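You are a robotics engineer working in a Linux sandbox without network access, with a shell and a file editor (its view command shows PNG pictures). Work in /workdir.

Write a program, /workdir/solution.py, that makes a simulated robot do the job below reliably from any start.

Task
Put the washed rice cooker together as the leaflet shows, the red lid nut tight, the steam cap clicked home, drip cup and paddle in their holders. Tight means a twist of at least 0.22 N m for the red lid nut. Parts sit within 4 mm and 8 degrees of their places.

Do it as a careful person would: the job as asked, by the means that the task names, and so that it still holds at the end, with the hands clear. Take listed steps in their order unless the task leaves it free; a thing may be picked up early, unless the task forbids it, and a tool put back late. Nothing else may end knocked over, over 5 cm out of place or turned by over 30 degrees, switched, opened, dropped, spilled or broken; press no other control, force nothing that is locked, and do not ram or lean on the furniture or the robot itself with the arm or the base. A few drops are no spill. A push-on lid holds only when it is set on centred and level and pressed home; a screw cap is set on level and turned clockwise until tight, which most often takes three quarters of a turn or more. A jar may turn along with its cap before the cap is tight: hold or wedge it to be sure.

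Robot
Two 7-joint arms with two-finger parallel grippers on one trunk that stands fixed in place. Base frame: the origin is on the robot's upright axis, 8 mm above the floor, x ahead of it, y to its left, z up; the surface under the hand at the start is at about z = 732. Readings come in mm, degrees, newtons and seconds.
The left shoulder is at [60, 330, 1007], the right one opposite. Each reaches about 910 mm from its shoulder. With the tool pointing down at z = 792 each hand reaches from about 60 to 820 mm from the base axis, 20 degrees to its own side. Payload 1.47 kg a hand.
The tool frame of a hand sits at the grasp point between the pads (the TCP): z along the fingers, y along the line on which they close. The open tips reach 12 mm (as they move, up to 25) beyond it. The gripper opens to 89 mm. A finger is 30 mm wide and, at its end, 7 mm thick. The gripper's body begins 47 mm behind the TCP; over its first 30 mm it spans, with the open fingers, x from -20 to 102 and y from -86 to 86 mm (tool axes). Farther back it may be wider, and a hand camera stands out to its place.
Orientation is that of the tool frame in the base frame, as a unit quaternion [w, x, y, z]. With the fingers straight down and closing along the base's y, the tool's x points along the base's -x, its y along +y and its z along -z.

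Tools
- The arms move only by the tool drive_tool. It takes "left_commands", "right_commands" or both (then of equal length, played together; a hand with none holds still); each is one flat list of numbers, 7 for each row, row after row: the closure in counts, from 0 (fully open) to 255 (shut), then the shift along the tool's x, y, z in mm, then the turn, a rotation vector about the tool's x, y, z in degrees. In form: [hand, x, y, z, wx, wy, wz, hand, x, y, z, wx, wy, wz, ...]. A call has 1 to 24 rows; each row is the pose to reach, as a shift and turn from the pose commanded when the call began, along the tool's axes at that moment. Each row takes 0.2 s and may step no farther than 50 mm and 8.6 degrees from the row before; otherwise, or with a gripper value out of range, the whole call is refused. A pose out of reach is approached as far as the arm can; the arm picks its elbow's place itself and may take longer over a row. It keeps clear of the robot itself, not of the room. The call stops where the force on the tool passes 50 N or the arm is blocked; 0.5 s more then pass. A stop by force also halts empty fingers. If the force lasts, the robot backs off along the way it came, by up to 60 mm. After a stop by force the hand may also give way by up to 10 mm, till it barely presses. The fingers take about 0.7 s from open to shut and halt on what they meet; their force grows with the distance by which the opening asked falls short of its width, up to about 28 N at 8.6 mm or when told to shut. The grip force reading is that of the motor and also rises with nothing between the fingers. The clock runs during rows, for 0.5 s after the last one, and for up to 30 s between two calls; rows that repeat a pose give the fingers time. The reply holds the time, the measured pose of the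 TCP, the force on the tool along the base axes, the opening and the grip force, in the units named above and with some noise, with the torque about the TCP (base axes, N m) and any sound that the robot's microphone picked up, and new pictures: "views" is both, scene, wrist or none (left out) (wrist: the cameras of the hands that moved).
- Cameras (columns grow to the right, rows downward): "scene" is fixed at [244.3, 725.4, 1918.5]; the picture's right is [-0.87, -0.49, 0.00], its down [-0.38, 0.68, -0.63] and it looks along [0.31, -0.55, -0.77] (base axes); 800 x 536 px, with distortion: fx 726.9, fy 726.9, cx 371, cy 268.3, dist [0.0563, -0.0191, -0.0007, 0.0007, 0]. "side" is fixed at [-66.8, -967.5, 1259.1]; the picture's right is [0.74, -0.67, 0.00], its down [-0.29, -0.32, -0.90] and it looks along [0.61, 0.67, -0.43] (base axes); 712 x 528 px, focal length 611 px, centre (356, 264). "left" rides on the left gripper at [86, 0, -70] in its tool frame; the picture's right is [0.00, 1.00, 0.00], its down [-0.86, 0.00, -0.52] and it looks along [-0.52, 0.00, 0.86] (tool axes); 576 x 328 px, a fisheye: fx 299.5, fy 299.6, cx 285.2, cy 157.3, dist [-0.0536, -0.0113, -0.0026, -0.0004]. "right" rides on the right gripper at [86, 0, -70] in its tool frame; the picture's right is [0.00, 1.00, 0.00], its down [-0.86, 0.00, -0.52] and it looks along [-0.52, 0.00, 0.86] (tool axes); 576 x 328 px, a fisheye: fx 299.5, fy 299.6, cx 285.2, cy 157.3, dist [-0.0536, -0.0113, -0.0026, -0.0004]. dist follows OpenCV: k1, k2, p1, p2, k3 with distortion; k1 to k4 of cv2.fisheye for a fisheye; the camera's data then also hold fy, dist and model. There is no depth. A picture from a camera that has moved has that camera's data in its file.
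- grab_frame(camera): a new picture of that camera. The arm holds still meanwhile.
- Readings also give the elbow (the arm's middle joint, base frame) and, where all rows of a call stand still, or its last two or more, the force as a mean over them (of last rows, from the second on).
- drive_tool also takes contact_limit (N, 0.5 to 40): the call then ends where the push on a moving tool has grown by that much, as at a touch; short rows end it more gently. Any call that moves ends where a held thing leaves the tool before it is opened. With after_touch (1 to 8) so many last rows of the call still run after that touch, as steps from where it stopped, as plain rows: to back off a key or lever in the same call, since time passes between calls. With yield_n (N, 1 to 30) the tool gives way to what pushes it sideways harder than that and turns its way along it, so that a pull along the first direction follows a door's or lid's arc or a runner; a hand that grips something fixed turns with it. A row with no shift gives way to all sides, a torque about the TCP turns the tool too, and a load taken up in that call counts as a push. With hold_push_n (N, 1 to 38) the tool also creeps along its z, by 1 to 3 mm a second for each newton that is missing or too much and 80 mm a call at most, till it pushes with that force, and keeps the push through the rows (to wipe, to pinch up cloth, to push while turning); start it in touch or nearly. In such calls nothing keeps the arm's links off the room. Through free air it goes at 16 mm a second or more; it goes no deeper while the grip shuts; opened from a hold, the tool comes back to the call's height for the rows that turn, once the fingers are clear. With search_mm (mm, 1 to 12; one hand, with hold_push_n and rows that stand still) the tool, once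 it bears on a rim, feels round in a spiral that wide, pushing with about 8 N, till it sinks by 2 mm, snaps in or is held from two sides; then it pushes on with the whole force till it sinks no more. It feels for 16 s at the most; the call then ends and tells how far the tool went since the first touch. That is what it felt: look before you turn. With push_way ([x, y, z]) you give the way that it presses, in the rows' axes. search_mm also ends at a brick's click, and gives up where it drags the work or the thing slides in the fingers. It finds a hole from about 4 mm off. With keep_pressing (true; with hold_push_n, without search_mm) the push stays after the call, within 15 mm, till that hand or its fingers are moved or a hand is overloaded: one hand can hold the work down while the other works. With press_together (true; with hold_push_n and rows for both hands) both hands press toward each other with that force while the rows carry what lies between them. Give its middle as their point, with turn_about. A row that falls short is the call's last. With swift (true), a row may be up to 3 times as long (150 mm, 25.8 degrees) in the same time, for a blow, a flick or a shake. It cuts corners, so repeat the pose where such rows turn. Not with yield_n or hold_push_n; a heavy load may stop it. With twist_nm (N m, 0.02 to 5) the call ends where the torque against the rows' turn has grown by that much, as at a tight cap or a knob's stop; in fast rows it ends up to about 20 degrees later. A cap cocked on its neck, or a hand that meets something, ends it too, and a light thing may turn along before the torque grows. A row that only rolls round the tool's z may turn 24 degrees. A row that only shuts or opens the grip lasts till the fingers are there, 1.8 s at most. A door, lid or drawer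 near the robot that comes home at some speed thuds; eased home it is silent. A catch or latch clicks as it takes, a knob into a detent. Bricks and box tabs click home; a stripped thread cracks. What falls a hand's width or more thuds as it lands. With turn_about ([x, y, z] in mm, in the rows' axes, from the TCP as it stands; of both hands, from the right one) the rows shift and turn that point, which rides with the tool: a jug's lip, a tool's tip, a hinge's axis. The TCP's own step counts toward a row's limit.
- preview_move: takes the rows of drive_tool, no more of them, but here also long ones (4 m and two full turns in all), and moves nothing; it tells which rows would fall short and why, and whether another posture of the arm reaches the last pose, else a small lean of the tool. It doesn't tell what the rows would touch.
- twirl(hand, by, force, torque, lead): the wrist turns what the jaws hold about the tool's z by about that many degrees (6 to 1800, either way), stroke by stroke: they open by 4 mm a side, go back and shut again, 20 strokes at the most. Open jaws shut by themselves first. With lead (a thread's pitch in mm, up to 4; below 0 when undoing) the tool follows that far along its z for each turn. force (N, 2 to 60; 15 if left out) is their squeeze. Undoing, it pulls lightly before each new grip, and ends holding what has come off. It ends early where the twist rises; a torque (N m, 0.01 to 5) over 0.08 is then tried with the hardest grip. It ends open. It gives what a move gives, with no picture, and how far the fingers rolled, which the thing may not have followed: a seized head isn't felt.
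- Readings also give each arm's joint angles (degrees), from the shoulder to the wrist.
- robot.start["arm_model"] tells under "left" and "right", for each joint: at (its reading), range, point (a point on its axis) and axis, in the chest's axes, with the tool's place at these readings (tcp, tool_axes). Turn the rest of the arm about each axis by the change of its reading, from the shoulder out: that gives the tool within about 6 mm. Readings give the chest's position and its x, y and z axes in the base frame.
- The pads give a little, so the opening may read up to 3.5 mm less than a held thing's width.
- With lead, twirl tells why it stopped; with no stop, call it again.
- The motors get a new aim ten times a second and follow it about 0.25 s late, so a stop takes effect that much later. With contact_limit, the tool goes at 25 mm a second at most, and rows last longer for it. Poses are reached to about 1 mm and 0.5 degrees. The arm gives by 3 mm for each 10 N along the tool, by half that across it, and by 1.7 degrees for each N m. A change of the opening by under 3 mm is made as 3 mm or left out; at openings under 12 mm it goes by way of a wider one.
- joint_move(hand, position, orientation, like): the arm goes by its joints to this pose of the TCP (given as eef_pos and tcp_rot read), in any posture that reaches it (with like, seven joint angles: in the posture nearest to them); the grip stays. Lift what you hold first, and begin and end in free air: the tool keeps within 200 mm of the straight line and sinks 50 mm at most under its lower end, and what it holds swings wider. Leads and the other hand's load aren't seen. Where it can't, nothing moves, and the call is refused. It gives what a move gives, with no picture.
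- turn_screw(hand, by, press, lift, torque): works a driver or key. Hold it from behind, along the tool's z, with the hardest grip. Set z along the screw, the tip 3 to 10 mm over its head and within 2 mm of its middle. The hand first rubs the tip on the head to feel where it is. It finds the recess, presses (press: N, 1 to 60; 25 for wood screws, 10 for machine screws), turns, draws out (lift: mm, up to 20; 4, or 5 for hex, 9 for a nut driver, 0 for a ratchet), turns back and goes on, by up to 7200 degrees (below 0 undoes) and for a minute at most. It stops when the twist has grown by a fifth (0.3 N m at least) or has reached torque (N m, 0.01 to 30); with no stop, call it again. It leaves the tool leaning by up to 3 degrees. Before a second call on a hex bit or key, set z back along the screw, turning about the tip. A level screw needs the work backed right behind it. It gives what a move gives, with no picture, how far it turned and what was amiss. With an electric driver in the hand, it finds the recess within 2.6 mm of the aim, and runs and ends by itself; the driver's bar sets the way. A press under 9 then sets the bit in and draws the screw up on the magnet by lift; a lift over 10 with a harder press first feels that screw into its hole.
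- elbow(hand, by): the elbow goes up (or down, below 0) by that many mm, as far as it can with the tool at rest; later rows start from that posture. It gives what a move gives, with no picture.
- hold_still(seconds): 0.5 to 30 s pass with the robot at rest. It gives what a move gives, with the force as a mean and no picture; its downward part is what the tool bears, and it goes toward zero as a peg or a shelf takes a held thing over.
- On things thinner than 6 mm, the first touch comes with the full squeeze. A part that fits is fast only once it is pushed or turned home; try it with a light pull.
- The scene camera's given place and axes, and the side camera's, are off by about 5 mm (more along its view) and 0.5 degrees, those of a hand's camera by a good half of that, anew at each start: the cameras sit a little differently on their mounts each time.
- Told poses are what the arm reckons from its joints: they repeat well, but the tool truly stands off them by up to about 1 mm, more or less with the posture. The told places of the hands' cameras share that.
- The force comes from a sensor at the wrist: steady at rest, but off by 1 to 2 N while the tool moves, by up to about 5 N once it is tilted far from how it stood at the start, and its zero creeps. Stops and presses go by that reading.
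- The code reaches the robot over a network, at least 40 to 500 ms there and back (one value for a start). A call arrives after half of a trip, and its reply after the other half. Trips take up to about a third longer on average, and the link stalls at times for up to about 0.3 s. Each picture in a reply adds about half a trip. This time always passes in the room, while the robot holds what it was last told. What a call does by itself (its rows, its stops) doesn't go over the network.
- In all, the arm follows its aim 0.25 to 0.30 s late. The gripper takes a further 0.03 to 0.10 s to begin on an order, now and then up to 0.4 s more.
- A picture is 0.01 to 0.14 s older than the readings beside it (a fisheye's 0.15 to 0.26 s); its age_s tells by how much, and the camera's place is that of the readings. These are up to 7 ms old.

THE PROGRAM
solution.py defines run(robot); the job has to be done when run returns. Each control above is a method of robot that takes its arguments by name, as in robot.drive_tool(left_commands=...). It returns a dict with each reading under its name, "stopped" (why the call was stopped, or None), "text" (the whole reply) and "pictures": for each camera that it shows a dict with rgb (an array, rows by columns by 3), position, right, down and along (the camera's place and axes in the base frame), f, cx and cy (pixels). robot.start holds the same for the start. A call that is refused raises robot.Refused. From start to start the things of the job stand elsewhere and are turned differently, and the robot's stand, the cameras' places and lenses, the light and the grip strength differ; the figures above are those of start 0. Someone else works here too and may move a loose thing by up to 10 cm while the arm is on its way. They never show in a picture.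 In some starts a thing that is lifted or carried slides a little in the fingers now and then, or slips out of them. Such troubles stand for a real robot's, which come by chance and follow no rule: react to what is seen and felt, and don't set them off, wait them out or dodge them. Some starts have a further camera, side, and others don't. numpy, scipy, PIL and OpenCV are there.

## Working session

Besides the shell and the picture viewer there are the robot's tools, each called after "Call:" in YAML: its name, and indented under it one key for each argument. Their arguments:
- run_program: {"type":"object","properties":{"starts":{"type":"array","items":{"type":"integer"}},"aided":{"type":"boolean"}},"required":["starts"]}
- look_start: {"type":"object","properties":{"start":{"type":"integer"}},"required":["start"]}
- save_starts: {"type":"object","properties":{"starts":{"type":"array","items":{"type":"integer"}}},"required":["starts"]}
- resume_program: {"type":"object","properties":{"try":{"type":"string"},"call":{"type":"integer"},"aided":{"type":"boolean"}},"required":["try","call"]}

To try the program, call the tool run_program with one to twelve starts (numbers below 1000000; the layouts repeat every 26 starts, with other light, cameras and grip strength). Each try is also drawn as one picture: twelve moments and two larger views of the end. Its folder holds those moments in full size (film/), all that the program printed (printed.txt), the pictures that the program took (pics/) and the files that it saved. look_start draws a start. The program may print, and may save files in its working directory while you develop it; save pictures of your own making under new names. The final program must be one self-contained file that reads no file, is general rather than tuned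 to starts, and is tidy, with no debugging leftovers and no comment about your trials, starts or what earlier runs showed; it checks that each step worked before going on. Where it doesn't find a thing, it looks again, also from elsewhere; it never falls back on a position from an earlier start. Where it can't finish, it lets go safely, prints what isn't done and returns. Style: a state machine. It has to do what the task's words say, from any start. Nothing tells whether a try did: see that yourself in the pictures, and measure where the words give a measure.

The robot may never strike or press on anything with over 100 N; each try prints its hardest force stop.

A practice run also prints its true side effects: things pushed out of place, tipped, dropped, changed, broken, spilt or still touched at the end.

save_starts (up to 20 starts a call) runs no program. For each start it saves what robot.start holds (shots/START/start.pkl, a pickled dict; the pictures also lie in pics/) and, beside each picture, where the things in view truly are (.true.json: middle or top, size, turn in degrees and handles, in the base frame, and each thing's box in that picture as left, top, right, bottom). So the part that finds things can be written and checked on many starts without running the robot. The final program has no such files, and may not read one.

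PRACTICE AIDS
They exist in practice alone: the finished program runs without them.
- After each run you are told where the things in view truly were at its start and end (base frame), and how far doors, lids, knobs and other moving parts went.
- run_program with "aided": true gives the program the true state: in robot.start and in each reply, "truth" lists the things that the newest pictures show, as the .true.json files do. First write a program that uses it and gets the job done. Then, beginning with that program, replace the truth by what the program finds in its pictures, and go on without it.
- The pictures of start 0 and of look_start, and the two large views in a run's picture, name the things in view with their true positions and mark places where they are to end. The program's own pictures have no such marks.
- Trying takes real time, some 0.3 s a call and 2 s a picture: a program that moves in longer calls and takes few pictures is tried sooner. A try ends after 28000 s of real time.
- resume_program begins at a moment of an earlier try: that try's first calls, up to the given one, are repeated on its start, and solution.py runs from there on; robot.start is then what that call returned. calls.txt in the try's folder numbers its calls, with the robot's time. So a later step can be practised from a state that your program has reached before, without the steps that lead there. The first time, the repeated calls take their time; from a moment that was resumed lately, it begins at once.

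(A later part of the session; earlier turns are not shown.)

```bash
cd /workdir && cat src/d_arm.py src/e_plan.py
```

```text
# ---------------------------------------------------------------- the arms

OPEN = 88.8
CAMERA_AT = vec(86, 0, -70)
PAD = vec(0, 0, 15)


def tip_reach(opening):
    """How far the fingertips stand beyond the TCP: they swing forward as they close."""
    return math.sqrt(55 ** 2 - (opening / 2 - 9) ** 2) - 30.5


OPEN_FINGERS = [Line([(x, side * y, z) for x, y, z in corners]) for side in (-1, 1) for corners in (
    [(14, 44, 10), (-14, 44, 10), (-14, 44.1, -24)], [(15, 47, 10.75), (15, 55, 10.75)],
    [(15, 52.2, 11), (15, 52.2, -4)])]


def finger_boxes(opening):
    """What the fingers hide from their camera, in the tool frame."""
    tip, pad = tip_reach(opening), opening / 2
    return [Box((-x, x), sorted((side * (pad + inner), side * (pad + outer))), (tip - back, tip - front))
            for side in (-1, 1)
            for x, inner, outer, front, back in
            ((15.5, 0, 10, 0, 40), (17, 3, 16, 22, 60), (19, 8, 25, 42, 75), (19, 8, 50, 60, 80))]


def hand_spheres(opening):
    """The hand as spheres (x, y, z, radius) in the tool frame."""
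    tip, pad = tip_reach(opening), opening / 2
    finger = [(x, pad + 4, tip - back, 4) for x in (-12, 0, 12) for back in (3, 14)]
    finger += [(x, pad + 6, tip - 28, 6) for x in (-10, 10)]
    finger += [(x, y, z, r) for x in (-10, 10) for y, z, r in
               ((pad + 10, tip - 45, 8), (pad + 24, tip - 60, 10), (pad / 2 + 45, -68, 16))]
    spheres = finger + [(x, -y, z, r) for x, y, z, r in finger]
    spheres += [(0, y, -68, 22) for y in (-24, 0, 24)]
    spheres += [(0, 0, -112, 42), (48, 0, -92, 24), (86, 0, -68, 23), (88, 0, -95, 25), (-38, 0, -148, 36),
                (0, 0, -165, 48), (0, 0, -215, 50), (0, 0, -260, 50)]
    return np.array(spheres, float)


class Chain:
    """Kinematics of one arm, for many postures at once."""

    def __init__(self, start, side):
        model = start['arm_model'][side]
        chest = shifted(frame(), start['chest position'])
        chest[:3, :3] = np.transpose(start['chest axes'])
        self.zero = vec(*model['at'])
        self.low, self.high = np.transpose(model['range'])
        self.points = apply(chest, model['point'])
        self.axes = unit(np.array(model['axis']) @ chest[:3, :3].T)
        self.tool = chest @ frame(model['tcp'], turn_of(np.transpose(model['tool_axes'])))
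        self.shoulder = self.points[0]

    def forward(self, joints):
        """Tool poses, and a point and the direction of each joint's axis."""
        pose = np.tile(np.eye(4), (len(joints), 1, 1))
        points, axes = [], []
        for point, axis, angle in zip(self.points, self.axes, (joints - self.zero).T):
            points.append(pose[:, :3, :3] @ point + pose[:, :3, 3])
            axes.append(pose[:, :3, :3] @ axis)
            step = np.tile(np.eye(4), (len(joints), 1, 1))
            step[:, :3, :3] = rotation(angle[:, None] * axis)
            step[:, :3, 3] = point - step[:, :3, :3] @ point
            pose = pose @ step
        return pose @ self.tool, np.stack(points, 1), np.stack(axes, 1)

    def solve(self, poses, seed=None, rise=0):
        """Elbow-up joint angles for the poses, and how strained each is (inf: out of reach, or when raised by rise)."""
        poses = np.asarray(poses)
        joints = np.zeros((len(poses), 7)) + (vec(0, 10, 0, 90, 0, 60, 0) if seed is None else seed)
        if seed is None:
            joints[:, 0] = self.axes[0, 2] * bearing(poses[:, :3, 3] - 200 * poses[:, :3, 2] - self.shoulder)
        ease = vec(1, 1, .05, 1, 1, 1, 3)
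        for _ in range(45):
            now, points, axes = self.forward(joints)
            miss = np.c_[poses[:, :3, 3] - now[:, :3, 3],
                         200 * np.radians(turn_of(poses[:, :3, :3] @ now[:, :3, :3].transpose(0, 2, 1)))]
            if norm(miss).max() < .05:
                break
            slopes = np.concatenate([np.cross(axes, now[:, None, :3, 3] - points), 200 * axes], 2)
            eased = slopes * ease[:, None]
            step = eased @ np.linalg.solve(slopes.transpose(0, 2, 1) @ eased + 50 * np.eye(6), miss[..., None])
            step = np.degrees(step[..., 0])
            step *= np.minimum(1, 15 / (np.abs(step[:, :6]).max(1, keepdims=True) + 1e-9))
            joints += step
            joints[:, 6] = wrap(joints[:, 6])
            joints[:, :6] = np.clip(joints[:, :6], self.low[:6], self.high[:6])
        reach = np.maximum(norm(points[:, 5] - self.shoulder), norm(points[:, 5] + rise * UP - self.shoulder))
        room = np.minimum(joints - self.low, self.high - joints).min(1)
        strain = (np.maximum(reach - 590, 0) / 35) ** 2 + (np.maximum(300 - reach, 0) / 50) ** 2 \
            + (joints[:, 4] / 90) ** 2 + (joints[:, 6] / 130) ** 2 + (np.maximum(joints[:, 5] - 110, 0) / 30) ** 2
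        return joints, np.where((norm(miss) < .5) & (reach < (643 if rise else 647)) & (room > 6), strain, np.inf)


class Arm:
    """One arm: its latest readings, the pose that it was last told, and its moves."""

    def __init__(self, robot, side):
        self.robot, self.side = robot, side
        self.chain = Chain(robot.start, side)
        self.closure, self.heard = 0, ''
        self.read(robot.start)
        self.aim = self.pose

    def read(self, reply):
        w, x, y, z = reply[self.side + '_tcp_rot']
        self.pose = frame(reply[self.side + '_eef_pos'], Rotation.from_quat([x, y, z, w]).as_rotvec(degrees=True))
        self.joints = vec(*reply[self.side + '_joint angles'])
        self.force = vec(*reply[self.side + '_contact_force'])
        self.torque = vec(*reply[self.side + '_wrist_torque'])
        self.width = reply[self.side + '_width']
        self.stopped = reply['stopped']
        self.heard += ' '.join(line for line in reply['text'].splitlines() if 'heard' in line)

    def drive(self, poses, **options):
        rows = [[self.closure, *step[:3, 3], *turn_of(step)] for step in inv(self.aim) @ np.array(poses)]
        self.read(self.robot.drive_tool(**{self.side + '_commands': np.ravel(rows).tolist()}, **options))
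        self.aim = self.pose if self.stopped else poses[-1]

    def glide(self, goal, stride=20, twist=6, **options):
        """Goes straight to goal; tells whether it got there without a stop."""
        start = self.aim
        shift, turn = (goal - start)[:3, 3], turn_of(inv(start) @ goal)
        count = max(1, math.ceil(max(norm(shift) / stride, norm(turn) / twist)))
        poses = [shifted(start @ frame(turn=turn * t), shift * t) for t in np.arange(1, count + 1) / count]
        for first in range(0, count, 24):
            self.drive(poses[first:first + 24], **options)
            if self.stopped:
                return False
        return True

    def nudge(self, shift, stride=20, **options):
        return self.glide(shifted(self.aim, shift), stride, **options)

    def settle(self, goal, point):
        """Works off the joints' friction until the readings put point (tool frame) where goal has it."""
        for gain in (.8, .6, .5, .5, .5):
            miss, turn = apply(goal, point) - apply(self.pose, point), turn_of(inv(self.pose) @ goal)
            if norm(miss[:2]) < .35 and abs(miss[2]) < .8 and norm(turn) < .6:
                return
            aim = self.aim @ frame(point, turn * gain * (norm(turn) > .3)) @ frame(-vec(*point))
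            self.glide(shifted(aim, miss * gain))

    def reach(self, goal, point):
        self.glide(goal)
        self.settle(goal, point)

    def sink(self, goal, limit):
        """Goes straight down to goal's height; tells whether something that bears limit stopped it."""
        for _ in range(4):
            before = self.pose[2, 3]
            if self.nudge((goal - self.pose)[2, 3] * UP, 4, contact_limit=limit):
                return False
            if before - self.pose[2, 3] < 1:
                break
        return True

    def screw(self, angle, twist, pitch=0, **options):
        """Rolls the hand by angle, following a thread; tells whether it got there without a stop."""
        steps = np.linspace(0, angle, 1 + max(1, math.ceil(abs(angle) / twist)))[1:]
        self.drive([self.aim @ frame((0, 0, pitch * step / 360), (0, 0, step)) for step in steps], **options)
        return not self.stopped

    def swing(self, pose, joints, splits=3):
        """Goes to pose by the joints, in halves where the robot refuses the whole way."""
        x, y, z, w = Rotation.from_matrix(pose[:3, :3]).as_quat().tolist()
        try:
            self.read(self.robot.joint_move(hand=self.side, position=pose[:3, 3].tolist(),
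                                            orientation=[w, x, y, z], like=joints.tolist()))
        except self.robot.Refused:
            if not splits:
                raise
            middle = (self.joints + joints) / 2
            self.swing(self.chain.forward(middle[None])[0][0], middle, splits - 1)
            self.swing(pose, joints, splits - 1)
        self.aim = self.pose if self.stopped else pose
        if self.stopped:
            raise Trouble('the %s arm was stopped on its way: %s' % (self.side, self.stopped))

    def fingers(self, opening):
        closure = round(float(np.clip(255 * (1 - opening / OPEN), 0, 255)))
        if closure != self.closure:
            self.closure = closure
            self.drive([self.aim])

    def picture(self):
        self.read(self.robot.hold_still(seconds=.5))
        return self.robot.grab_frame(camera=self.side)['pictures'][self.side]


# ---------------------------------------------------------------- planning

DETOUR = 5


@dataclass
class Grip:
    pose: np.ndarray
    width: float
    opening: float
    cost: float
    seats: bool
    failures: int = 0


@dataclass
class Stance:
    """An arm's posture with which it has a grip on a part that lies at pose."""
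    pose: np.ndarray
    joints: np.ndarray
    cost: float


@dataclass
class Move:
    side: str
    grip: Grip
    pick: Stance
    put: Stance
    final: bool = False

    @property
    def cost(self):
        return self.grip.cost + self.pick.cost + self.put.cost


def grips_of(part):
    grips = []
    for hold in part.holds:
        for heading, lean in itertools.product(hold.headings, hold.leans):
            hand, tip = tool(heading, lean), tip_reach(hold.width)
            bite = apply(hand, (-13 * np.clip(lean / 40, -1, 1), 0, tip - max(abs(lean) - 50, 0) * .35))
            bite[2] = apply(hand, [(-15, 0, tip), (15, 0, tip)])[:, 2].min()
            pose = inv(hold.rest) @ shifted(hand, hold.point - bite)
            grips.append(Grip(pose, hold.width, hold.width + hold.play, hold.cost + (lean / 45) ** 2 + (not hold.seats) * abs(heading) / 15, hold.seats))
    return grips


class Planner:
    """Chooses grips, resting spots and ways for the arms."""

    def __init__(self, world, chains):
        self.world, self.chains = world, chains
        self.area = None

    def arm_gap(self, side, joints, opening, skip=(), extra=None):
        """Room round hand and forearm in each posture; bulky links count as a little larger."""
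        poses, points, _ = self.chains[side].forward(joints)
        spheres = hand_spheres(opening)
        centres = spheres[:, :3] @ poses[:, :3, :3].transpose(0, 2, 1) + poses[:, None, :3, 3]
        forearm = points[:, 5:6] + np.linspace(0, 1, 5)[:, None] * (points[:, 3:4] - points[:, 5:6])
        centres, radii = np.concatenate([centres, forearm], 1), np.r_[spheres[:, 3], [55] * 5]
        gap = np.minimum(self.world.gap(centres, skip, extra), centres[..., 2] - self.world.table) - radii
        return (gap * np.where(radii < 7, 3, 1)).min(1)

    def stances(self, name, side, grip, poses):
        """For each of the poses, the best way to have this grip on the part there."""
        turns, chain = KIT[name].turns, self.chains[side]
        options = (np.array(poses)[:, None] @ np.array([spin(turn) for turn in turns])).reshape(-1, 4, 4)
        hands = options @ grip.pose
        joints, cost = np.zeros((len(options), 7)), np.full(len(options), np.inf)
        near = (hands[:, 2, 2] < .05) & (norm(hands[:, :3, 3] - 247 * hands[:, :3, 2] - chain.shoulder) < 720)
        if near.any():
            joints[near], cost[near] = chain.solve(hands[near], rise=max(KIT[name].entry + 20, 50))
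        found = []
        for pose, rows in zip(poses, np.arange(len(options)).reshape(len(poses), -1)):
            some = rows[np.isfinite(cost[rows])]
            if len(some):
                gap = self.arm_gap(side, joints[some], grip.opening, extra={name: pose})
                cost[some] += np.where(gap > 1, 4 / np.maximum(gap, 1), np.inf)
            best = rows[cost[rows].argmin()]
            found.append(Stance(options[best], joints[best], cost[best]))
        return found

    def free_spots(self, name):
        """Poses in which the part can rest on the table, within reach of both arms."""
        part, spots = KIT[name], []
        hull = [p for solid in part.solids for p in solid.outline()]
        headings = (0,) if part.turns == ROUND else range(0, 360, 30)
        places = sorted(itertools.product(range(400, 720, 40), range(-440, 441, 40)),
                        key=lambda place: math.dist(place, (520, 0)))
        chosen = []
        for place in places:
            if len(chosen) < 6 and all(math.dist(place, other) > 110 for other in chosen):
                for rest, heading in itertools.product(part.rests, headings):
                    pose = frame((*place, self.world.table), (0, 0, heading)) @ rest
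                    points = apply(pose, hull)
                    if self.world.gap(np.vstack([points, points.mean(0)]), (name,)).min() > 30 and self.on_table(points):
                        spots.append(pose)
                        chosen += [place] * (place not in chosen)
        return spots

    def on_table(self, points):
        return all(cv2.pointPolygonTest(self.area, (x, y), False) >= 0 for x, y, _ in points)

    def mark_table(self):
        """Whatever lies between the things as they were found is table."""
        feet = [apply(pose, KIT[name].solids[0].outline()) for name, pose in self.world.poses.items()]
        self.area = cv2.convexHull(np.vstack(feet)[:, :2].astype(np.float32))

    def next_move(self, name, goal):
        """The move that takes the part to goal or, where no grip suits both ends, to a spot from which one does."""
        ways = list(itertools.product(self.chains, grips_of(KIT[name])))
        ends = [Move(side, grip, *self.stances(name, side, grip, [self.world.poses[name], goal]), final=True)
                for side, grip in ways]
        options = [(move.cost, move) for move in ends if move.grip.seats]
        spots = self.free_spots(name) if min(cost for cost, _ in options) > DETOUR else []
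        if spots:
            firsts = sorted(ends, key=lambda move: move.grip.cost + move.pick.cost)[:6]
            lasts = sorted((move for _, move in options), key=lambda move: move.grip.cost + move.put.cost)[:6]
            onward = np.min([[move.grip.cost + move.put.cost + stance.cost
                              for stance in self.stances(name, move.side, move.grip, spots)] for move in lasts], 0)
            for first in firsts:
                for put, rest in zip(self.stances(name, first.side, first.grip, spots), onward):
                    move = Move(first.side, first.grip, first.pick, put)
                    options.append((DETOUR + move.cost / 2 + rest, move))
        cost, move = min(options, key=lambda option: option[0])
        if not np.isfinite(cost):
            raise Trouble('no grip found for the %s' % KIT[name].label)
        return move

    def route(self, arm, goal, joints, load=None):
        """Waypoints (pose, joints) of a low way to goal that keeps the arm and its load (name, pose in hand) clear."""
        chain, opening = arm.chain, min(arm.width, OPEN)
        skip = load[:1] if load else ()

        def room(postures):
            gap = self.arm_gap(arm.side, postures, opening, skip)
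            if load:
                hull = apply(load[1], [p for solid in KIT[load[0]].solids for p in solid.outline()])
                points = np.array([apply(pose, hull) for pose in chain.forward(postures)[0]])
                gap = np.minimum(gap, np.minimum(self.world.gap(points, skip), points[..., 2] - self.world.table).min(1))
            return gap

        def raised(pose, seed):
            """The pose itself and some above it, drawn towards the shoulder where they are out of reach."""
            inward = unit((chain.shoulder - pose[:3, 3]) * (1, 1, 0))
            found = [(0, pose, seed)]
            for rise in (40, 90, 140, 200, 270):
                poses = [shifted(pose, rise * UP + back * inward) for back in (0, 12, 30, 60, 110)]
                postures, strain = chain.solve(poses, found[-1][2])
                found += [(rise, poses[i], postures[i]) for i in np.flatnonzero(np.isfinite(strain))[:1]]
            return found

        ends = room(np.array([arm.joints, joints]))
        pairs = sorted(itertools.product(raised(arm.pose, arm.joints), raised(goal, joints)),
                       key=lambda pair: sum(rise + 30 * (rise > 0) for rise, _, _ in pair))
        for margin in (22, 8):
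            for (rise, *out), (fall, *over) in pairs:
                way = [out] * (rise > 0) + [over] * (fall > 0) + [(goal, joints)]
                stops = [arm.joints] + [posture for _, posture in way]
                path = np.vstack([np.linspace(a, b, 3 + int(np.abs(b - a).max() / 2.5))
                                  for a, b in zip(stops, stops[1:])])
                places = chain.forward(path)[0][:, :2, 3]
                needed = np.minimum(ends[0] - 4 + .1 * norm(places - places[0]),
                                    ends[1] - 4 + .1 * norm(places - places[-1]))
                if (room(path) > np.minimum(needed, margin)).all():
                    return way
        raise Trouble('no clear way for the %s arm' % arm.side)
```

```bash
cd /workdir && cat src/c_vision.py
```

```text
# ---------------------------------------------------------------- seeing

TABLE_ABOUT = 732
SURE = .45


class View:
    """A picture from a hand's fisheye camera, with maps of its edges and colours."""

    def __init__(self, picture, hand, opening, mount):
        told = frame(picture['position'], turn_of(np.transpose([picture[k] for k in ('right', 'down', 'along')])))
        self.pose, self.hand = told @ mount, hand
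        self.focal, self.centre = vec(picture['f'], picture['fy']), vec(picture['cx'], picture['cy'])
        self.bend = np.r_[picture['dist'][::-1], 1]
        rgb = picture['rgb'].astype(np.float32)
        self.light = cv2.GaussianBlur((rgb / 255) ** 2.2, (0, 0), .6)
        self.log = np.log(cv2.GaussianBlur(rgb, (0, 0), .9) + 12)
        gx, gy = (cv2.Sobel(self.log, cv2.CV_32F, *way, scale=1 / 8) for way in ((1, 0), (0, 1)))
        xx, yy, xy = (gx * gx).mean(2), (gy * gy).mean(2), (gx * gy).mean(2)
        self.grain = cv2.GaussianBlur(np.dstack([xx - yy, 2 * xy]) / (xx + yy + .035 ** 2)[..., None], (0, 0), .8)
        rows, columns = np.indices(rgb.shape[:2])
        self.clear = (np.hypot(columns - self.centre[0], rows - self.centre[1]) < .98 * self.focal[0]).astype(np.uint8)
        self.clear[:3] = self.clear[-14:] = self.clear[:, :3] = self.clear[:, -3:] = 0
        for box in finger_boxes(opening) if opening is not None else ():
            corners = self.project(apply(hand, box.outline()))
            cv2.fillConvexPoly(self.clear, cv2.convexHull(corners.round().astype(np.int32)), 0)
        warmth = cv2.blur(self.log @ WARMER, (5, 5))
        self.bare = np.clip(1.9 - warmth + np.percentile(warmth[self.clear > 0], 25), .25, 1)

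    def project(self, points):
        local = (points - self.pose[:3, 3]) @ self.pose[:3, :3]
        r = np.hypot(local[..., 0], local[..., 1]) + 1e-9
        angle = np.minimum(np.arctan2(r, local[..., 2]), 1.35)
        return local[..., :2] * (angle * np.polyval(self.bend, angle ** 2) / r)[..., None] * self.focal + self.centre

    def overlooks(self, places):
        """Whether the camera looks down on each place steeply enough."""
        return unit(self.pose[:3, 3] - places)[..., 2] > .68

    def lookup(self, image, pixels):
        index = np.clip(pixels + .5, 0, vec(*image.shape[1::-1]) - 1).astype(np.int32)
        return image[index[..., 1], index[..., 0]]

    def trace(self, poses, edges):
        """Pixels and normals in the picture of edges placed at each of the poses."""
        turn = poses[:, :3, :3].transpose(0, 2, 1)
        points = edges[:, :3] @ turn + poses[:, None, :3, 3]
        pixels = self.project(points)
        return pixels, unit(self.project(points + .2 * edges[:, 3:] @ turn) - pixels)[..., ::-1] * (-1, 1)

    def snap(self, pixels, normals, reach):
        """How far along each normal the nearest strong edge lies; nan where there is none."""
        steps = np.arange(-reach - 1, reach + 1.1, .5)
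        line = pixels[:, None] + normals[:, None] * steps[:, None]
        along = normals[:, None, ::-1] * (-1, 1)
        profile = sum(cv2.remap(self.light, (line + k * along).astype(np.float32), None, cv2.INTER_CUBIC)
                      for k in (-1.2, 0, 1.2)).clip(0) / 3
        slope = norm(profile[:, 2:] - profile[:, :-2])
        shade = np.log(profile ** (1 / 2.2) + .08)
        contrast = norm(shade[:, 4:] - shade[:, :-4])
        before, here, after = slope[:, :-2], slope[:, 1:-1], slope[:, 2:]
        free = self.lookup(self.clear, line) > 0
        peak = (here >= before) & (here > after) & (contrast > .07) & free[:, 4:] & free[:, :-4]
        merit = peak * np.sqrt(contrast) * np.exp(-.8 * (steps[2:-2] / reach) ** 2)
        offset = steps[2:-2] + .25 * (before - after) / np.minimum(before - 2 * here + after, -1e-9)
        best = np.arange(len(pixels)), merit.argmax(1)
        return np.where(peak[best], offset[best], np.nan)


def agreement(views, edges, poses):
    """For each pose, how well the edges (one array for each view) lie on edges of the pictures."""
    total, seen = np.zeros(len(poses)), np.zeros(len(poses))
    for view, lines in zip(views, edges):
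        pixels, normals = view.trace(poses, lines)
        grain, clear = view.lookup(view.grain, pixels), view.lookup(view.clear, pixels)
        x, y = normals[..., 0], normals[..., 1]
        total += (clear * (grain[..., 0] * (x * x - y * y) + grain[..., 1] * 2 * x * y)).sum(1)
        seen += clear.sum(1)
    return total / np.maximum(seen, .6 * max(map(len, edges)) + 1)


def likeness(views, blobs, places):
    """For each place, how well the colours round it suit the blobs."""
    total, seen = np.zeros(len(places)), np.zeros(len(places))
    spokes = Ring(1, 0).edges()[:, :3]
    for view, blob in itertools.product(views, blobs):
        near = view.overlooks(places)
        inner, outer = (view.project(places[near, None] + radius * spokes + blob.z * UP)
                        for radius in (blob.inner, blob.outer))
        clear, image = view.lookup(view.clear, inner) * view.lookup(view.clear, outer), view.log @ blob.colour
        excess = np.clip(view.lookup(image, inner) - view.lookup(image, outer), -.5, 1)
        total[near] += (clear * excess * view.lookup(view.bare, outer)).sum(1)
        seen[near] += clear.sum(1)
    return total / np.maximum(seen, 10 * len(blobs))


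def varied(pose, changes, pivot=frame()):
    """The pose shifted and turned by each row (x, y, z, turn about x, y, z) of changes, in its frame pivot."""
    changes = np.array(changes, float)
    steps = np.tile(np.eye(4), (len(changes), 1, 1))
    steps[:, :3, :3], steps[:, :3, 3] = rotation(changes[:, 3:]), changes[:, :3]
    return pose @ pivot @ steps @ inv(pivot)


def grid(*spans):
    """All combinations of values; each span is (limit, step), or 0 for a value that stays 0."""
    return list(itertools.product(*(np.arange(-span[0], span[0] + 1e-6, span[1]) if span else [0] for span in spans)))


def sweep(views, edges, pose, changes, pivot=frame()):
    poses = varied(pose, changes, pivot)
    return poses[agreement(views, edges, poses).argmax()]


def fit(views, edges, guess, spread, prior=None, pivot=frame()):
    """Refines a pose on the pictures' edges, with spread (6 sigmas) round prior. Gives it and its share of hits."""
    pose, prior = guess, guess if prior is None else prior
    stiffness = 1 / np.square(np.maximum(spread, 1e-3))
    for reach in (4, 3, 2, 2):
        probes = varied(pose, np.r_[np.zeros((1, 6)), .01 * np.eye(6)], pivot)
        slopes, offsets = [], []
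        for view, lines in zip(views, edges):
            pixels, normals = view.trace(probes, lines)
            clear = view.lookup(view.clear, pixels[0]) > 0
            if clear.any():
                slopes.append(((pixels[1:] - pixels[0]) * normals[0]).sum(2).T[clear] / .01)
                offsets.append(view.snap(pixels[0, clear], normals[0, clear], reach))
        if not offsets:
            return guess, 0
        slopes, offsets = np.vstack(slopes), np.nan_to_num(np.concatenate(offsets), nan=1e3)
        away, step = inv(prior @ pivot) @ pose @ pivot, np.zeros(6)
        for scale in np.geomspace(reach, reach / 2.2, 6):
            weights = 1 / (1 + ((offsets - slopes @ step) / scale) ** 2) ** 2
            step = np.linalg.solve(slopes.T @ (slopes * weights[:, None]) + np.diag(stiffness),
                                   slopes.T @ (weights * offsets) - stiffness * np.r_[away[:3, 3], turn_of(away)])
        pose = varied(pose, [step], pivot)[0]
    return pose, (abs(offsets - slopes @ step) < 1).sum() / max(len(offsets), .35 * max(map(len, edges)), 10)


def best_fit(fits):
    return max(fits, key=lambda found: found[1])


def camera_mount(pictures):
    """How the camera really sits against its told place, from (picture, hand pose) pairs with open fingers."""
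    views = [View(picture, hand, None, frame()) for picture, hand in pictures]
    for view in views:
        view.pose = inv(view.hand) @ view.pose
    edges = [np.vstack([line.edges() for line in OPEN_FINGERS])] * len(views)
    guesses = varied(frame(), grid((9, .75), (9, .75), (6, 2), 0, 0, 0))
    seen, share = best_fit(fit(views, edges, guess, (5, 5, 5, .3, .3, .3), frame(), frame(CAMERA_AT))
                           for guess in guesses[np.argsort(-agreement(views, edges, guesses))[:4]])
    return inv(views[0].pose) @ inv(seen) @ views[0].pose, share


class World:
    """Where the table and the things are believed to be."""

    def __init__(self):
        self.table = TABLE_ABOUT
        self.poses = {}

    def gap(self, points, skip=(), extra=None):
        """Distance of each point from the nearest thing."""
        gap = np.full(points.shape[:-1], 150.0)
        for name, pose in {**self.poses, **(extra or {})}.items():
            near = norm(points - pose[:3, 3]) < 260
            if name not in skip and near.any():
                local = apply(inv(pose), points[near])
                gap[near] = np.min([gap[near]] + [solid.distance(local) for solid in KIT[name].solids], 0)
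        return gap

    def edges(self, name, pose, views):
        """For each view, those of the thing's marks that nothing hides."""
        found = []
        for view in views:
            lines = np.vstack([mark.edges(apply(inv(pose), view.pose[:3, 3])) for mark in KIT[name].marks])
            points = apply(pose, lines[:, :3])
            rays = points[:, None] + unit(view.pose[:3, 3] - points)[:, None] * np.linspace(2.5, 5, 50).cumsum()[:, None]
            found.append(lines[self.gap(rays, extra={name: pose}).min(1) > -.3])
        return found

    def track(self, name, views, prior, spread, pivot=frame()):
        """Fits a thing that is expected near prior; a fit farther off wins only where it is clearly better."""
        edges = self.edges(name, prior, views)
        near, share = fit(views, edges, prior, spread, prior, pivot)
        loosest = np.argsort(spread[:3])[1:]
        guess = sweep(views, edges, prior, grid(*(i in loosest and (3 * spread[i], .7) for i in range(6))), pivot)
        far, better = fit(views, self.edges(name, guess, views), guess, spread, prior, pivot)
        return (far, better) if better > share + .08 else (near, share)

    def places(self, around=(680, -70), reach=(350, 750), height=0):
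        return vec(*around[:2], self.table + height) + grid((reach[0], 7), (reach[1], 7), 0)

    def candidates(self, name, views, places):
        """The few places, clear of the other things, at which the colours suit the thing best."""
        blob = KIT[name].blobs[0]
        scores, found = likeness(views, KIT[name].blobs, places), []
        ring = .8 * blob.inner * Ring(1, 0).edges()[:, :3] + min(blob.z, 20) * UP
        for _ in range(40):
            place, score = places[scores.argmax()], scores.max()
            if score < .3 or len(found) == 5:
                break
            scores[norm(places - place) < 25] = 0
            if self.gap(place + ring, (name,)).min() > 0:
                found.append((place, score))
        return found

    def find(self, name, views, places, leeway=1):
        """The pose in which the thing rests at one of the places, and how sure that is."""
        part, fits = KIT[name], [(None, 0)]
        rest = part.rests[0]
        level, spread = inv(rest), (9, 9, leeway, 0, 0, 9)
        marks = [mark.edges(apply(level, 1e4 * UP)) for mark in part.marks]
        circular = isinstance(part.marks[0], Ring)
        span = (min(.6 * (part.blobs[0].outer - part.blobs[0].inner), 27.5), 2.5)
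        changes = grid(span, span, leeway > 4 and (leeway, 4), 0, 0, not circular and (180, 6))
        for place, score in self.candidates(name, views, places):
            if score < best_fit(fits)[1]:
                break
            near = [view for view in views if view.overlooks(place)]
            outline = [marks[0] if circular else np.vstack(marks)] * len(near)
            pose = sweep(near, outline, frame(place) @ rest, changes, level)
            pose, _ = fit(near, outline, pose, spread, pivot=level)
            if circular and part.turns != ROUND:
                pose = sweep(near, [np.vstack(marks[1:])] * len(near), pose, grid(0, 0, 0, 0, 0, (180, 1)))
            pose, share = fit(near, self.edges(name, pose, near), pose, spread, pivot=level)
            fits.append((pose, share * score))
        return best_fit(fits)

    def find_block(self, views):
        """The block hardly stands out from the table, so it is found from the red pin in it."""
        home = KIT['pin'].on_block
        pin, _ = self.find('pin', views, self.places(height=home[2, 3]))
        if pin is None:
            return None, 0
        near = [view for view in views if view.overlooks(pin[:3, 3])]
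        outline = [KIT['block'].marks[0].edges()] * len(near)
        pose = sweep(near, outline, pin @ inv(home), grid((2, 2), (2, 2), 0, 0, 0, (180, 2)), home)
        return fit(near, outline, pose, (9, 9, 1, 0, 0, 9))

    def set_block(self, pose, names):
        self.poses['block'] = pose
        self.poses.update({name: pose @ KIT[name].on_block for name in names})

    def take_stock(self, views):
        """Looks for the things that are not known yet; the first of them also gives the table's height."""
        for name in SEARCH_ORDER:
            if name not in self.poses:
                pose, merit = self.find_block(views) if name == 'block' else \
                    self.find(name, views, self.places(), 3 if self.poses else 24)
                if merit > SURE:
                    self.poses[name] = pose
                    self.table = np.median([self.poses[known][2, 3] for known in SEARCH_ORDER if known in self.poses])
                    if name == 'block':
                        self.set_block(pose, ON_BLOCK)
        for name in self.poses.keys() & SEARCH_ORDER:
            self.poses[name][2, 3] = self.table

    def seat_of(self, name):
        part = KIT[name]
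        seat = self.poses[part.host] @ part.seat
        if part.points_at:
            return frame(seat[:3, 3], (0, 0, bearing(apply(self.poses['body'], part.points_at) - seat[:3, 3])))
        return seat
```

```bash
cd /workdir && cat src/f_job.py; cat dev/hook.py dev/mk.sh
```

```text
# ---------------------------------------------------------------- the job

ATTEMPTS = 6
TIGHT = .34
PITCH = 1.25
NUT_OPENING = 55
OVERVIEW = {'left': [(140, 45), (140, 20), (400, 20), (400, 45)],
            'right': [(-180, 45), (-180, 20), (-480, 20), (-480, 45)]}
ON_TABLE = (3, 3, .7, 0, 0, 3)
IN_PLACE = (1.5, 1.5, .7, 0, 0, 1)
IN_HAND = (3, .5, 3, 1.5, 4, 1.5)
PECKS = sorted(grid((3.3, 1.1), (3.3, 1.1), 0, 0, 0, 0), key=lambda peck: math.hypot(*peck))[1:21]
TWISTS = [(0, 0, 0, 0, 0, angle) for angle in (.8, -.8, 1.6, -1.6, 2.4, -2.4)]


class Job:
    """The state machine. Each state is a method that returns the next state."""

    def __init__(self, robot):
        self.robot = robot
        self.arms = {side: Arm(robot, side) for side in ('left', 'right')}
        self.world = World()
        self.planner = Planner(self.world, {side: arm.chain for side, arm in self.arms.items()})
        self.mounts = {}
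        self.todo, self.skipped = list(ORDER), []
        self.failures = 0
        self.arm = self.arms['left']
        self.move = self.held = self.goal = None

    def run(self):
        state = self.survey
        while state:
            try:
                state = state()
            except (Trouble, self.robot.Refused) as trouble:
                print('Trouble:', trouble)
                self.failures += 1
                state = self.recover if self.failures < 3 else None

    @property
    def name(self):
        return self.todo[0]

    @property
    def part(self):
        return KIT[self.name]

    # ------------------------------------------------------------ states

    def survey(self):
        """Looks over the whole table with both hands."""
        views = []
        for side, arm in self.arms.items():
            pictures = []
            for y, lean in OVERVIEW[side]:
                self.travel(arm, shifted(tool(0, lean), (500 + 4 * lean, y, 1080)))
                pictures.append((arm.picture(), arm.pose))
            self.mounts[side], _ = camera_mount(pictures)
            views += [View(picture, hand, arm.width, self.mounts[side]) for picture, hand in pictures]
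        self.world.take_stock(views)
        missing = [KIT[name].label for name in KIT if name not in self.world.poses]
        if missing:
            print('not found', missing)
            return None
        self.planner.mark_table()
        return self.plan

    def plan(self):
        if not self.todo:
            return self.finish
        self.move = self.planner.next_move(self.name, self.world.seat_of(self.name))
        self.use(self.move.side)
        return self.approach

    def approach(self):
        """Hovers over the part and sees exactly where it is."""
        arm, pose = self.arm, self.move.pick.pose
        hand = pose @ self.move.grip.pose
        arm.fingers(OPEN)
        self.travel(arm, shifted(hand, 45 * UP - 25 * hand[:3, 2]), self.move.pick.joints)
        level = inv(pose) @ frame(pose[:3, 3])
        pose, share = self.world.track(self.name, [self.look()], pose, ON_TABLE, level)
        if share < .4:
            return self.search
        self.world.poses[self.name] = pose
        return self.grasp

    def search(self):
        """Looks for a part that is not where it was."""
        last = self.world.poses[self.name][:3, 3]
        self.use('left' if last[1] > 0 else 'right')
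        views = []
        for aside in (-70, 70, 0):
            lean = np.interp(last[0], (500, 900), (20, 50))
            self.travel(self.arm, shifted(tool(0, lean), (min(last[0] - 60, 680), last[1] + aside, self.world.table + 290)))
            views.append(self.look())
            if len(views) > 1:
                if self.name in ON_BLOCK:
                    pose, merit = self.world.track(self.name, views, self.world.poses[self.name], ON_TABLE)
                    if merit > SURE:
                        self.world.poses[self.name] = pose
                        raise Trouble('seen from above only')
                pose, merit = self.world.find(self.name, views, self.world.places(last, (200, 200)))
                if merit > SURE:
                    self.world.poses[self.name] = pose
                    raise Trouble('moved')
        raise Trouble('the %s is not to be seen' % self.part.label)

    def grasp(self):
        arm, grip, pose = self.arm, self.move.grip, self.world.poses[self.name]
        hand = pose @ grip.pose
        arm.fingers(grip.opening)
        arm.reach(shifted(hand, 32 * UP), PAD)
        if arm.sink(shifted(hand, -3 * UP if tilt_of(pose) > 45 else 0), 4):
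            if (arm.pose - hand)[2, 3] > 4:
                raise Trouble('the fingers met something on their way to the %s' % self.part.label)
            arm.nudge(1.5 * UP)
        else:
            arm.settle(hand, PAD)
        arm.fingers(0)
        if not grip.width - 4.5 < arm.width < (grip.width + 3 if grip.seats else grip.opening):
            raise Trouble('the fingers did not close on the %s' % self.part.label)
        self.held = inv(arm.pose) @ pose
        arm.nudge((self.part.entry if self.name in ON_BLOCK else 0) * UP + 15 * UP, 5)
        self.check_hold()
        return self.carry

    def carry(self):
        self.goal = self.move.put.pose
        self.travel(self.arm, self.hand_for(self.goal, self.part.entry * self.move.final + 16), self.move.put.joints)
        self.check_hold()
        return self.align if self.move.final else self.set_down

    def set_down(self):
        """Rests the part on the table for a new grip."""
        self.arm.sink(self.hand_for(self.goal, -8), 3)
        self.world.poses[self.name] = shifted(self.goal, (self.arm.pose @ self.held - self.goal)[:3, 3] * (1, 1, 0))
        self.let_go()
        return self.plan

    def align(self):
        """Sees the part and its seat in one picture, and brings the part over the seat."""
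        arm, world = self.arm, self.world
        for _ in range(3):
            view = self.look()
            self.see_held(view)
            for host in ['body'] * bool(self.part.points_at) + [self.part.host]:
                pose, share = world.track(host, [view], world.poses[host], IN_PLACE)
                if share > .5:
                    world.poses[host] = pose
            seats = world.seat_of(self.name) @ np.array([spin(turn) for turn in self.part.turns])
            self.goal = seats[norm(turn_of(inv(world.poses[self.name]) @ seats)).argmin()]
            if self.part.turns == ROUND:
                self.goal = frame(self.goal[:3, 3], (0, 0, bearing(world.poses[self.name][:3, 0])))
            hover = self.hand_for(self.goal, self.part.entry + 12)
            if norm((hover - arm.pose)[:2, 3]) < 4 and norm(turn_of(inv(hover) @ arm.pose)) < 3:
                break
            arm.glide(hover)
        return self.lower

    def lower(self):
        """Lowers the part into its seat, feeling round for it where the part stays on the rim."""
        arm = self.arm
        arm.reach(self.hand_for(self.goal, self.part.entry + 5), self.held[:3, 3])
        for peck in [(0,) * 6] + TWISTS * bool(self.part.points_at) + PECKS:
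            goal = varied(self.goal, [peck])[0]
            if any(peck):
                arm.reach(self.hand_for(goal, self.height() + 3), self.held[:3, 3])
            arm.sink(self.hand_for(goal, -8), 3)
            self.check_hold()
            if self.height() < self.part.entry - 2.5 and self.height() > 2:
                arm.sink(self.hand_for(goal, -10), 7)
            if self.height() < (7.5 if self.name == 'nut' else 4):
                return self.click if self.name == 'cap' else self.release
        raise Trouble('the %s does not go into its seat' % self.part.label)

    def take_nut(self):
        """Sets the nearer hand round the nut. It comes in leaning, which needs less reach than upright."""
        nut = self.world.poses['nut'][:3, 3]
        self.use(min(self.arms, key=lambda side: norm(nut - self.arms[side].chain.shoulder)))
        arm = self.arm
        arm.fingers(NUT_OPENING)
        self.travel(arm, self.at_nut(nut + 35 * UP, 12))
        arm.reach(self.at_nut(nut + 26 * UP, 8), PAD)
        if arm.sink(self.at_nut(nut, 8), 4):
            raise Trouble('the fingers met something on their way to the nut')
        arm.reach(self.at_nut(nut, 0), PAD)
        return self.run_down

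    def run_down(self):
        """Turns the nut in long strokes until it meets resistance."""
        arm = self.arm
        for _ in range(9):
            self.regrip_nut()
            if not arm.screw(min(300, arm.joints[6] - arm.chain.low[6] - 12), 14, PITCH, twist_nm=.15):
                return self.tighten
        raise Trouble('the nut does not take')

    def tighten(self):
        """Turns the nut in small steps until the wrist reads enough torque."""
        arm = self.arm
        idle = self.regrip_nut()
        for _ in range(40):
            arm.screw(2.5, 14, PITCH)
            if arm.torque[2] - idle > TIGHT:
                return self.centre
        return self.run_down

    def centre(self):
        arm = self.arm
        arm.fingers(NUT_OPENING)
        nut = self.world.seat_of('nut')[:3, 3]
        arm.screw(turn_of(inv(arm.aim) @ self.at_nut(nut, 0))[2], 23)
        arm.glide(self.at_nut(nut + 30 * UP, 10), 10)
        arm.glide(self.at_nut(nut + 60 * UP, 25))
        view = self.look()
        for name in ('body', 'lid', 'nut'):
            self.world.poses[name], _ = self.world.track(name, [view], self.world.poses[name], IN_PLACE)
        return self.advance

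    def click(self):
        """Presses the cap until it is heard to snap."""
        arm = self.arm
        arm.heard = ''
        for limit in (26, 36):
            arm.nudge(-16 * UP, 1.5, contact_limit=limit)
            if arm.heard:
                return self.release
        raise Trouble('the cap did not click')

    def release(self):
        """Lets go, and sees whether the part sits where it should."""
        self.goal = self.world.poses[self.name] = shifted(self.goal, 4.5 * (self.name == 'nut') * UP)
        self.let_go()
        pose, share = self.world.track(self.name, [self.look()], self.goal, IN_PLACE)
        if share > .5:
            self.world.poses[self.name] = pose
        return self.take_nut if self.name == 'nut' else self.advance

    def advance(self):
        print('The %s is in place.' % self.part.label)
        self.todo.pop(0)
        self.failures = 0
        return self.plan

    def recover(self):
        if self.held is not None and self.arm.width > 3:
            return None
        self.held = None
        self.let_go()
        return self.plan

    def finish(self):
        for arm in self.arms.values():
            self.park(arm)

    # ------------------------------------------------------------ helpers

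    def travel(self, arm, goal, seed=None):
        joints, strain = arm.chain.solve([goal], seed)
        if not np.isfinite(strain[0]):
            raise Trouble('a pose is out of the %s arm\'s reach' % arm.side)
        load = (self.name, self.held) if self.held is not None and arm is self.arm else None
        for pose, posture in self.planner.route(arm, goal, joints[0], load):
            arm.swing(pose, posture)

    def park(self, arm):
        outward = np.sign(arm.chain.shoulder[1])
        goal = shifted(tool(20 * outward, 20), (400, 460 * outward, 1080))
        if norm((goal - arm.pose)[:3, 3]) > 10:
            self.travel(arm, goal)

    def use(self, side):
        """Makes this the working arm, with the other one out of its way."""
        for arm in self.arms.values():
            if arm.side != side:
                self.park(arm)
        self.arm = self.arms[side]

    def look(self):
        return View(self.arm.picture(), self.arm.pose, self.arm.width, self.mounts[self.arm.side])

    def see_held(self, view):
        pose, share = self.world.track(self.name, [view], view.hand @ self.held, IN_HAND, inv(self.held) @ frame(PAD))
        if share > .5:
            self.held = inv(view.hand) @ pose
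        self.world.poses[self.name] = view.hand @ self.held

    def hand_for(self, pose, above):
        return shifted(pose, above * UP) @ inv(self.held)

    def height(self):
        """How far the held part is above its goal."""
        return (self.arm.pose @ self.held - self.goal)[2, 3]

    def check_hold(self):
        if self.arm.width < 3:
            raise Trouble('the %s slipped out of the fingers' % self.part.label)

    def let_go(self):
        self.arm.fingers(self.move.grip.opening)
        self.held = None
        self.arm.nudge(48 * UP, 10)

    def at_nut(self, foot, lean):
        """The hand's pose with its pads beside a nut that stands at foot."""
        hand = shifted(tool(bearing(foot - self.arm.chain.shoulder), lean), foot + 14 * UP)
        return hand @ frame(-PAD)

    def regrip_nut(self):
        """Opens, unwinds the wrist by whole flats and shuts again; gives the torque that the open hand reads."""
        arm = self.arm
        arm.fingers(NUT_OPENING)
        arm.screw(-60 * ((arm.chain.high[6] - 12 - arm.joints[6]) // 60), 23)
        axis = self.world.poses['body'][:2, 3]
        arm.reach(shifted(tool(bearing(arm.pose[:3, 0]), 0), (*axis, arm.aim[2, 3])), PAD)
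        idle = arm.torque[2]
        arm.fingers(0)
        return idle


def run(robot):
    Job(robot).run()

# ================= dev hook
import pickle as _pk, time as _time, sys as _sys, traceback as _tb
np.set_printoptions(precision=1, suppress=True, linewidth=220)
_NAMES={'body':'rice cooker body','pot':'inner pot','insert':'steaming insert','gasket':'grey sealing gasket','plate':'steel pressure plate','lid':'cream lid shell','nut':'red lid nut','cap':'black steam cap','pin':'red float pin','weight':'pressure weight','paddle':'rice paddle','cup':'drip cup','block':'draining block'}
_SHORT={v:k for k,v in _NAMES.items()}
_MID={'body':(-8.5,2.5,74.5),'plate':(9.5,0,26.5),'pot':(0,0,56),'insert':(0,0,31),'gasket':(0,0,7),'lid':(0,0,20),'nut':(0,0,12),'cap':(0,0,13),'pin':(0,0,15),'weight':(0,0,13),'paddle':(0,0,82.5),'cup':(0,0,24),'block':(0,0,21)}
class _Rec:
    def __init__(s, robot, save=True):
        s.r=robot; s.Refused=robot.Refused; s.start=robot.start; s.n=0; s.T={}; s.t=0; s.fresh=set()
        s.f=open('log.pkl','wb') if save else None; s.dump(('start',{},dict(robot.start))); s.truth(robot.start)
    def dump(s,x):
        if s.f: _pk.dump(x,s.f); s.f.flush()
    def truth(s,r):
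        if 'truth' in r and r.get('pictures'):
            s.fresh={_SHORT.get(t['name']) for t in r['truth']}; s.T.update({_SHORT[t['name']]:t for t in r['truth'] if t['name'] in _SHORT})
    def __getattr__(s,k):
        def f(**kw):
            try: r=getattr(s.r,k)(**kw)
            except s.Refused as e: s.dump((k,kw,str(e))); print('    REFUSED',k,str(e)[:150]); raise
            s.n+=1; s.dump((k,kw,dict(r))); s.truth(r); s.t=r.get('time',s.t)
            side=kw.get('hand') or ('left' if 'left_commands' in kw else 'right')
            if k in('drive_tool','joint_move'):
                o={a:b for a,b in kw.items() if a in('contact_limit','twist_nm','yield_n','hold_push_n')}
                c=kw.get(side+'_commands')
                print('      .%d'%s.n,side[0],np.array(c[-7:]) if c else 'J %s'%np.round(r[side+'_joint angles']).astype(int),o or '',np.array(r[side+'_eef_pos']),'F',np.array(r[side+'_contact_force']),'T%.2f'%r[side+'_wrist_torque'][2],'w',r[side+'_width'],(r['stopped'] or '')[:70],*[l for l in r['text'].splitlines() if 'heard' in l])
            return r
        return f
def _err(n,pose):
    t=_R.T.get(n)
    if t is None or pose is None: return '-' if pose is None else '@%s'%pose[:3,3]
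    per=360/len(KIT[n].turns); e=apply(pose,_MID[n])-t['centre']
    return 'err %s yaw %.1f tilt %.1f/%d%s'%(e,((bearing(pose[:3,0])-t['yaw']-90+per/2)%per-per/2)*(per>20),tilt_of(pose),t['tilt'],'' if n in _R.fresh else ' stale')
def _patch():
    tr,fi=World.track,World.find
    def track(s,n,views,prior,spread,pivot=frame()):
        p,sh=tr(s,n,views,prior,spread,pivot); d=inv(prior@pivot)@p@pivot
        print('   track',_sys._getframe(1).f_code.co_name,n,'%.2f'%sh,'d',d[:3,3],turn_of(d),_err(n,p),'| prior',_err(n,prior)); _LOG.append((_R.n,_sys._getframe(1).f_code.co_name,n,views,prior,spread,pivot,p,sh,dict(s.poses),dict(_R.T),set(_R.fresh))) if _KEEP else 0
        return p,sh
    def find(s,n,*a,**k):
        p,m=fi(s,n,*a,**k); print('   find',n,'%.2f'%m,_err(n,p)); return p,m
    World.track,World.find=track,find
    import inspect
    for k in _STATES:
        def wrap_(k,f):
            def g(s,*a):
                print('==',k,s.todo[:1],'call',_R.n,'t %.0f'%_R.t,'cpu %.0f'%_time.process_time())
                r=f(s,*a)
                if k=='plan' and s.todo and s.move: m=s.move; print('   move',m.side,'final' if m.final else 'relay','w',m.grip.width,'lean %.0f'%((180-tilt_of(m.grip.pose))*np.sign(m.grip.pose[2,0]+1e-6)),'cost %.1f'%m.cost,m.pick.joints.round(),m.put.joints.round())
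                return r
            return g
        if hasattr(Job,k): setattr(Job,k,wrap_(k,getattr(Job,k)))
_STATES='survey take_nut advance look_again plan approach search grasp carry set_down align lower tighten run_down centre click press release check inspect recover put_back give_up finish'.split()
_LOG=[]; _KEEP=False; _ONLY=None
def run(robot, save=True):
    global _R,_J
    _R=_Rec(robot,save); _patch(); _J=Job(_R)
    if _ONLY: _J.todo=list(_ONLY)
    try: _J.run()
    except Exception: print(_tb.format_exc())
    print('END todo',_J.todo,'t',_R.t)
    if save: print('-'*2600)
cd /workdir; cat src/a_geom.py src/b_kit.py src/d_arm.py src/c_vision.py src/e_plan.py src/f_job.py > solution.py
if [ "$1" != final ]; then cat dev/hook.py >> solution.py; echo "$1" >> solution.py; fi
python -c "import solution"
```

```bash
cd /workdir && ls runs | tail -30; ls start0/pics; cat dev/v.py dev/p1.py dev/log.py dev/x5.py; ls shots | head -80 | tr '\n' ' '
```

```text
006_start0
006_start5
007_start0
008_start3
008_start9
009_start9
010_start9
011_start9
012_start9
013_start11
013_start23
013_start7
014_start14
014_start27
016_start100
016_start101
016_start102
016_start103
016_start104
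016_start106
016_start108
016_start110
016_start114
016_start116
016_start118
016_start119
017_start19
017_start23
018_start23
019_start23
000_left.json
000_left.png
000_right.json
000_right.png
000_scene.json
000_scene.png
000_side.json
000_side.png
import sys,time,pickle,glob,os; sys.path.insert(0,'/workdir/dev')
exec(''.join(open('/workdir/src/'+f).read() for f in('a_geom.py','b_kit.py','d_arm.py','c_vision.py')))
from lay import things,NAMES
np.set_printoptions(precision=2,suppress=True,linewidth=200)
SHORT={v:k for k,v in NAMES.items()}
OFF={'body':(8.5,-2.5,0),'plate':(-9.5,0,0)}
def tpose(n,t): return frame((*t['centre'][:2],t['foot_top_z'][0]),(0,0,t['yaw']+90))@frame(OFF.get(n,(0,0,0)))
def hand_of(r,side):
    w,x,y,z=r[side+'_tcp_rot']; return frame(r[side+'_eef_pos'],Rotation.from_quat([x,y,z,w]).as_rotvec(degrees=True))
def raw(f):
    r=pickle.load(open(f,'rb')); side=list(r['pictures'])[0]
    if 'hand' not in r: r['hand']=hand_of(r,side); r['width']=r[side+'_width']
    r['side']=side; r['pic']=r['pictures'][side]; r['name']=f.split('/')[-2][1:3]+'_'+f.split('start')[-1].replace('/',':')[:-4]; return r
def load(*dirs):
    R=[raw(f) for d in dirs for f in sorted(glob.glob(f'/workdir/runs/{d}/*.pkl'))]; M={}; V=[]
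    for side in('left','right'):
        P=[(r['pic'],r['hand']) for r in R if r['side']==side and r['width']>88.5]
        if P: M[side],sh=camera_mount(P[::max(1,len(P)//8)])
    for r in R:
        v=View(r['pic'],r['hand'],r['width'],M[r['side']]); v.rgb=r['pic']['rgb']; v.name=r['name']; v.r=r
        v.T={SHORT[t['name']]:t for t in r.get('truth',[]) if t['name'] in SHORT}; v.P={n:tpose(n,t) for n,t in v.T.items()}; V.append(v)
    return V
def tile(tiles,cols,out='/workdir/dev/a.png'):
    tiles=list(tiles)
    while len(tiles)%cols: tiles.append(tiles[0]*0)
    cv2.imwrite(out,np.vstack([np.hstack(tiles[i:i+cols]) for i in range(0,len(tiles),cols)])[...,::-1])
def zoom(v,pts,size=380,text='',gamma=.7):
    uv=v.project(pts); ok=v.lookup(v.clear,uv)>0; u=uv[ok] if ok.any() else uv
    lo,hi=u.min(0),u.max(0);c=(lo+hi)/2;k=size/((hi-lo).max()+24)
    A=np.array([[k,0,size/2-k*c[0]],[0,k,size/2-k*c[1]]])
    im=cv2.warpAffine((255*(v.rgb/255.)**gamma).astype(np.uint8),A,(size,size),flags=cv2.INTER_CUBIC)
    for p in u@A[:,:2].T+A[:,2]:
        if abs(p).max()<5000: cv2.circle(im,(int(p[0]*16),int(p[1]*16)),18,(255,255,0),-1,cv2.LINE_AA,4)
    cv2.putText(im,getattr(v,'name','')+' '+text,(3,14),0,.45,(255,0,255)); return im
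from v import *
exec(open('/workdir/src/e_plan.py').read())
def world(s):
    st=pickle.load(open(f'/workdir/shots/{s}/start.pkl','rb')); d=things(s)
    w=World(); p=Planner(w,{k:Chain(st,k) for k in('left','right')})
    w.poses={n:tpose(n,d[k]) for n,k in NAMES.items() if k in d}; w.table=w.poses['body'][2,3]
    if 'block' not in w.poses: w.poses['block']=w.poses['paddle']@frame((-35,0,-5))
    p.mark_table(); return w,p
if __name__=='__main__':
  for s in range(int(sys.argv[1]),int(sys.argv[2])):
    w,p=world(s); o=[]; t=time.time()
    for n in ORDER:
        goal=w.seat_of(n)
        if n in sys.argv[3:] or len(sys.argv)==3:
          o.append(n+':')
          for k in range(3):
            try: m=p.next_move(n,goal)
            except Trouble: o[-1]+='--'; break
            o[-1]+=f'{m.side[0]}{(180-tilt_of(m.grip.pose))*np.sign(m.grip.pose[2,0]+1e-6):.0f}'+(f'w{m.grip.width:.0f}h{bearing(m.grip.pose[:3,1])+90:.0f}' if n=='cup' else '')+f'/{m.cost:.0f}'; w.poses[n]=m.put.pose
            if m.final: break
            o[-1]+='>'
        w.poses[n]=goal
    print(s,*o,'%.1f'%(time.time()-t))
import pickle
def calls(d):
    f=open(f'/workdir/runs/{d}/log.pkl','rb'); o=[]
    while True:
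        try: o.append(pickle.load(f))
        except EOFError: return o
np.set_printoptions(precision=2, suppress=True, linewidth=200)
def run(robot):
    robot.start.update(ARM_MODEL); a=Arm(robot,'left'); a.closure=180
    pot=frame((917.5,228.5,743.5),(0,0,33))
    for lean,dx,up in((40,0,2.3),(40,0,0),(40,-10,0),(60,0,0),(60,10,0),(75,0,0),(75,10,0),(88,0,0),(88,12,0),(28,0,0)):
        for t in robot.grab_frame(camera='left')['truth']:
            if t['name']=='inner pot': pot=frame((*t['centre'][:2],743.5),(0,0,t['yaw']+90))
        KIT['pot'].holds=[Hold((dx,100,94.3),12,(0,),(lean,))]; g=pot@grips_of(KIT['pot'])[0].pose
        q,c=a.chain.solve([g],a.joints)
        if not np.isfinite(c[0]): print(lean,'unreachable'); continue
        a.reach(shifted(g,24*UP),PAD); a.sink(shifted(g,-10*UP),3); z=(a.pose-g)[2,3]
        if up: a.nudge(up*UP)
        a.fingers(0); ear=pot@frame((0,100,103)); h=a.aim; o=[]
        def M(): return (a.torque+np.cross((a.pose-ear)[:3,3]/1000,a.force))@pot[:3,0]
        m0=M()
        for r in(2,4,6,9,12):
            a.glide(ear@frame(turn=(r,0,0))@inv(ear)@h); o.append('%.2f/%.1f'%(M()-m0,a.width))
        print(lean,dx,up,'z%.1f'%z,*o)
        a.glide(h); a.fingers(26); a.nudge(26*UP)
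0 1 10 100 1003 101 102 103 104 105 106 107 108 109 11 110 111 112 113 114 115 116 117 118 119 12 13 14 15 16 17 18 19 2 20 21 22 23 24 25 26 3 4 5 52007 53 6 7 700011 8 9 999999 
```

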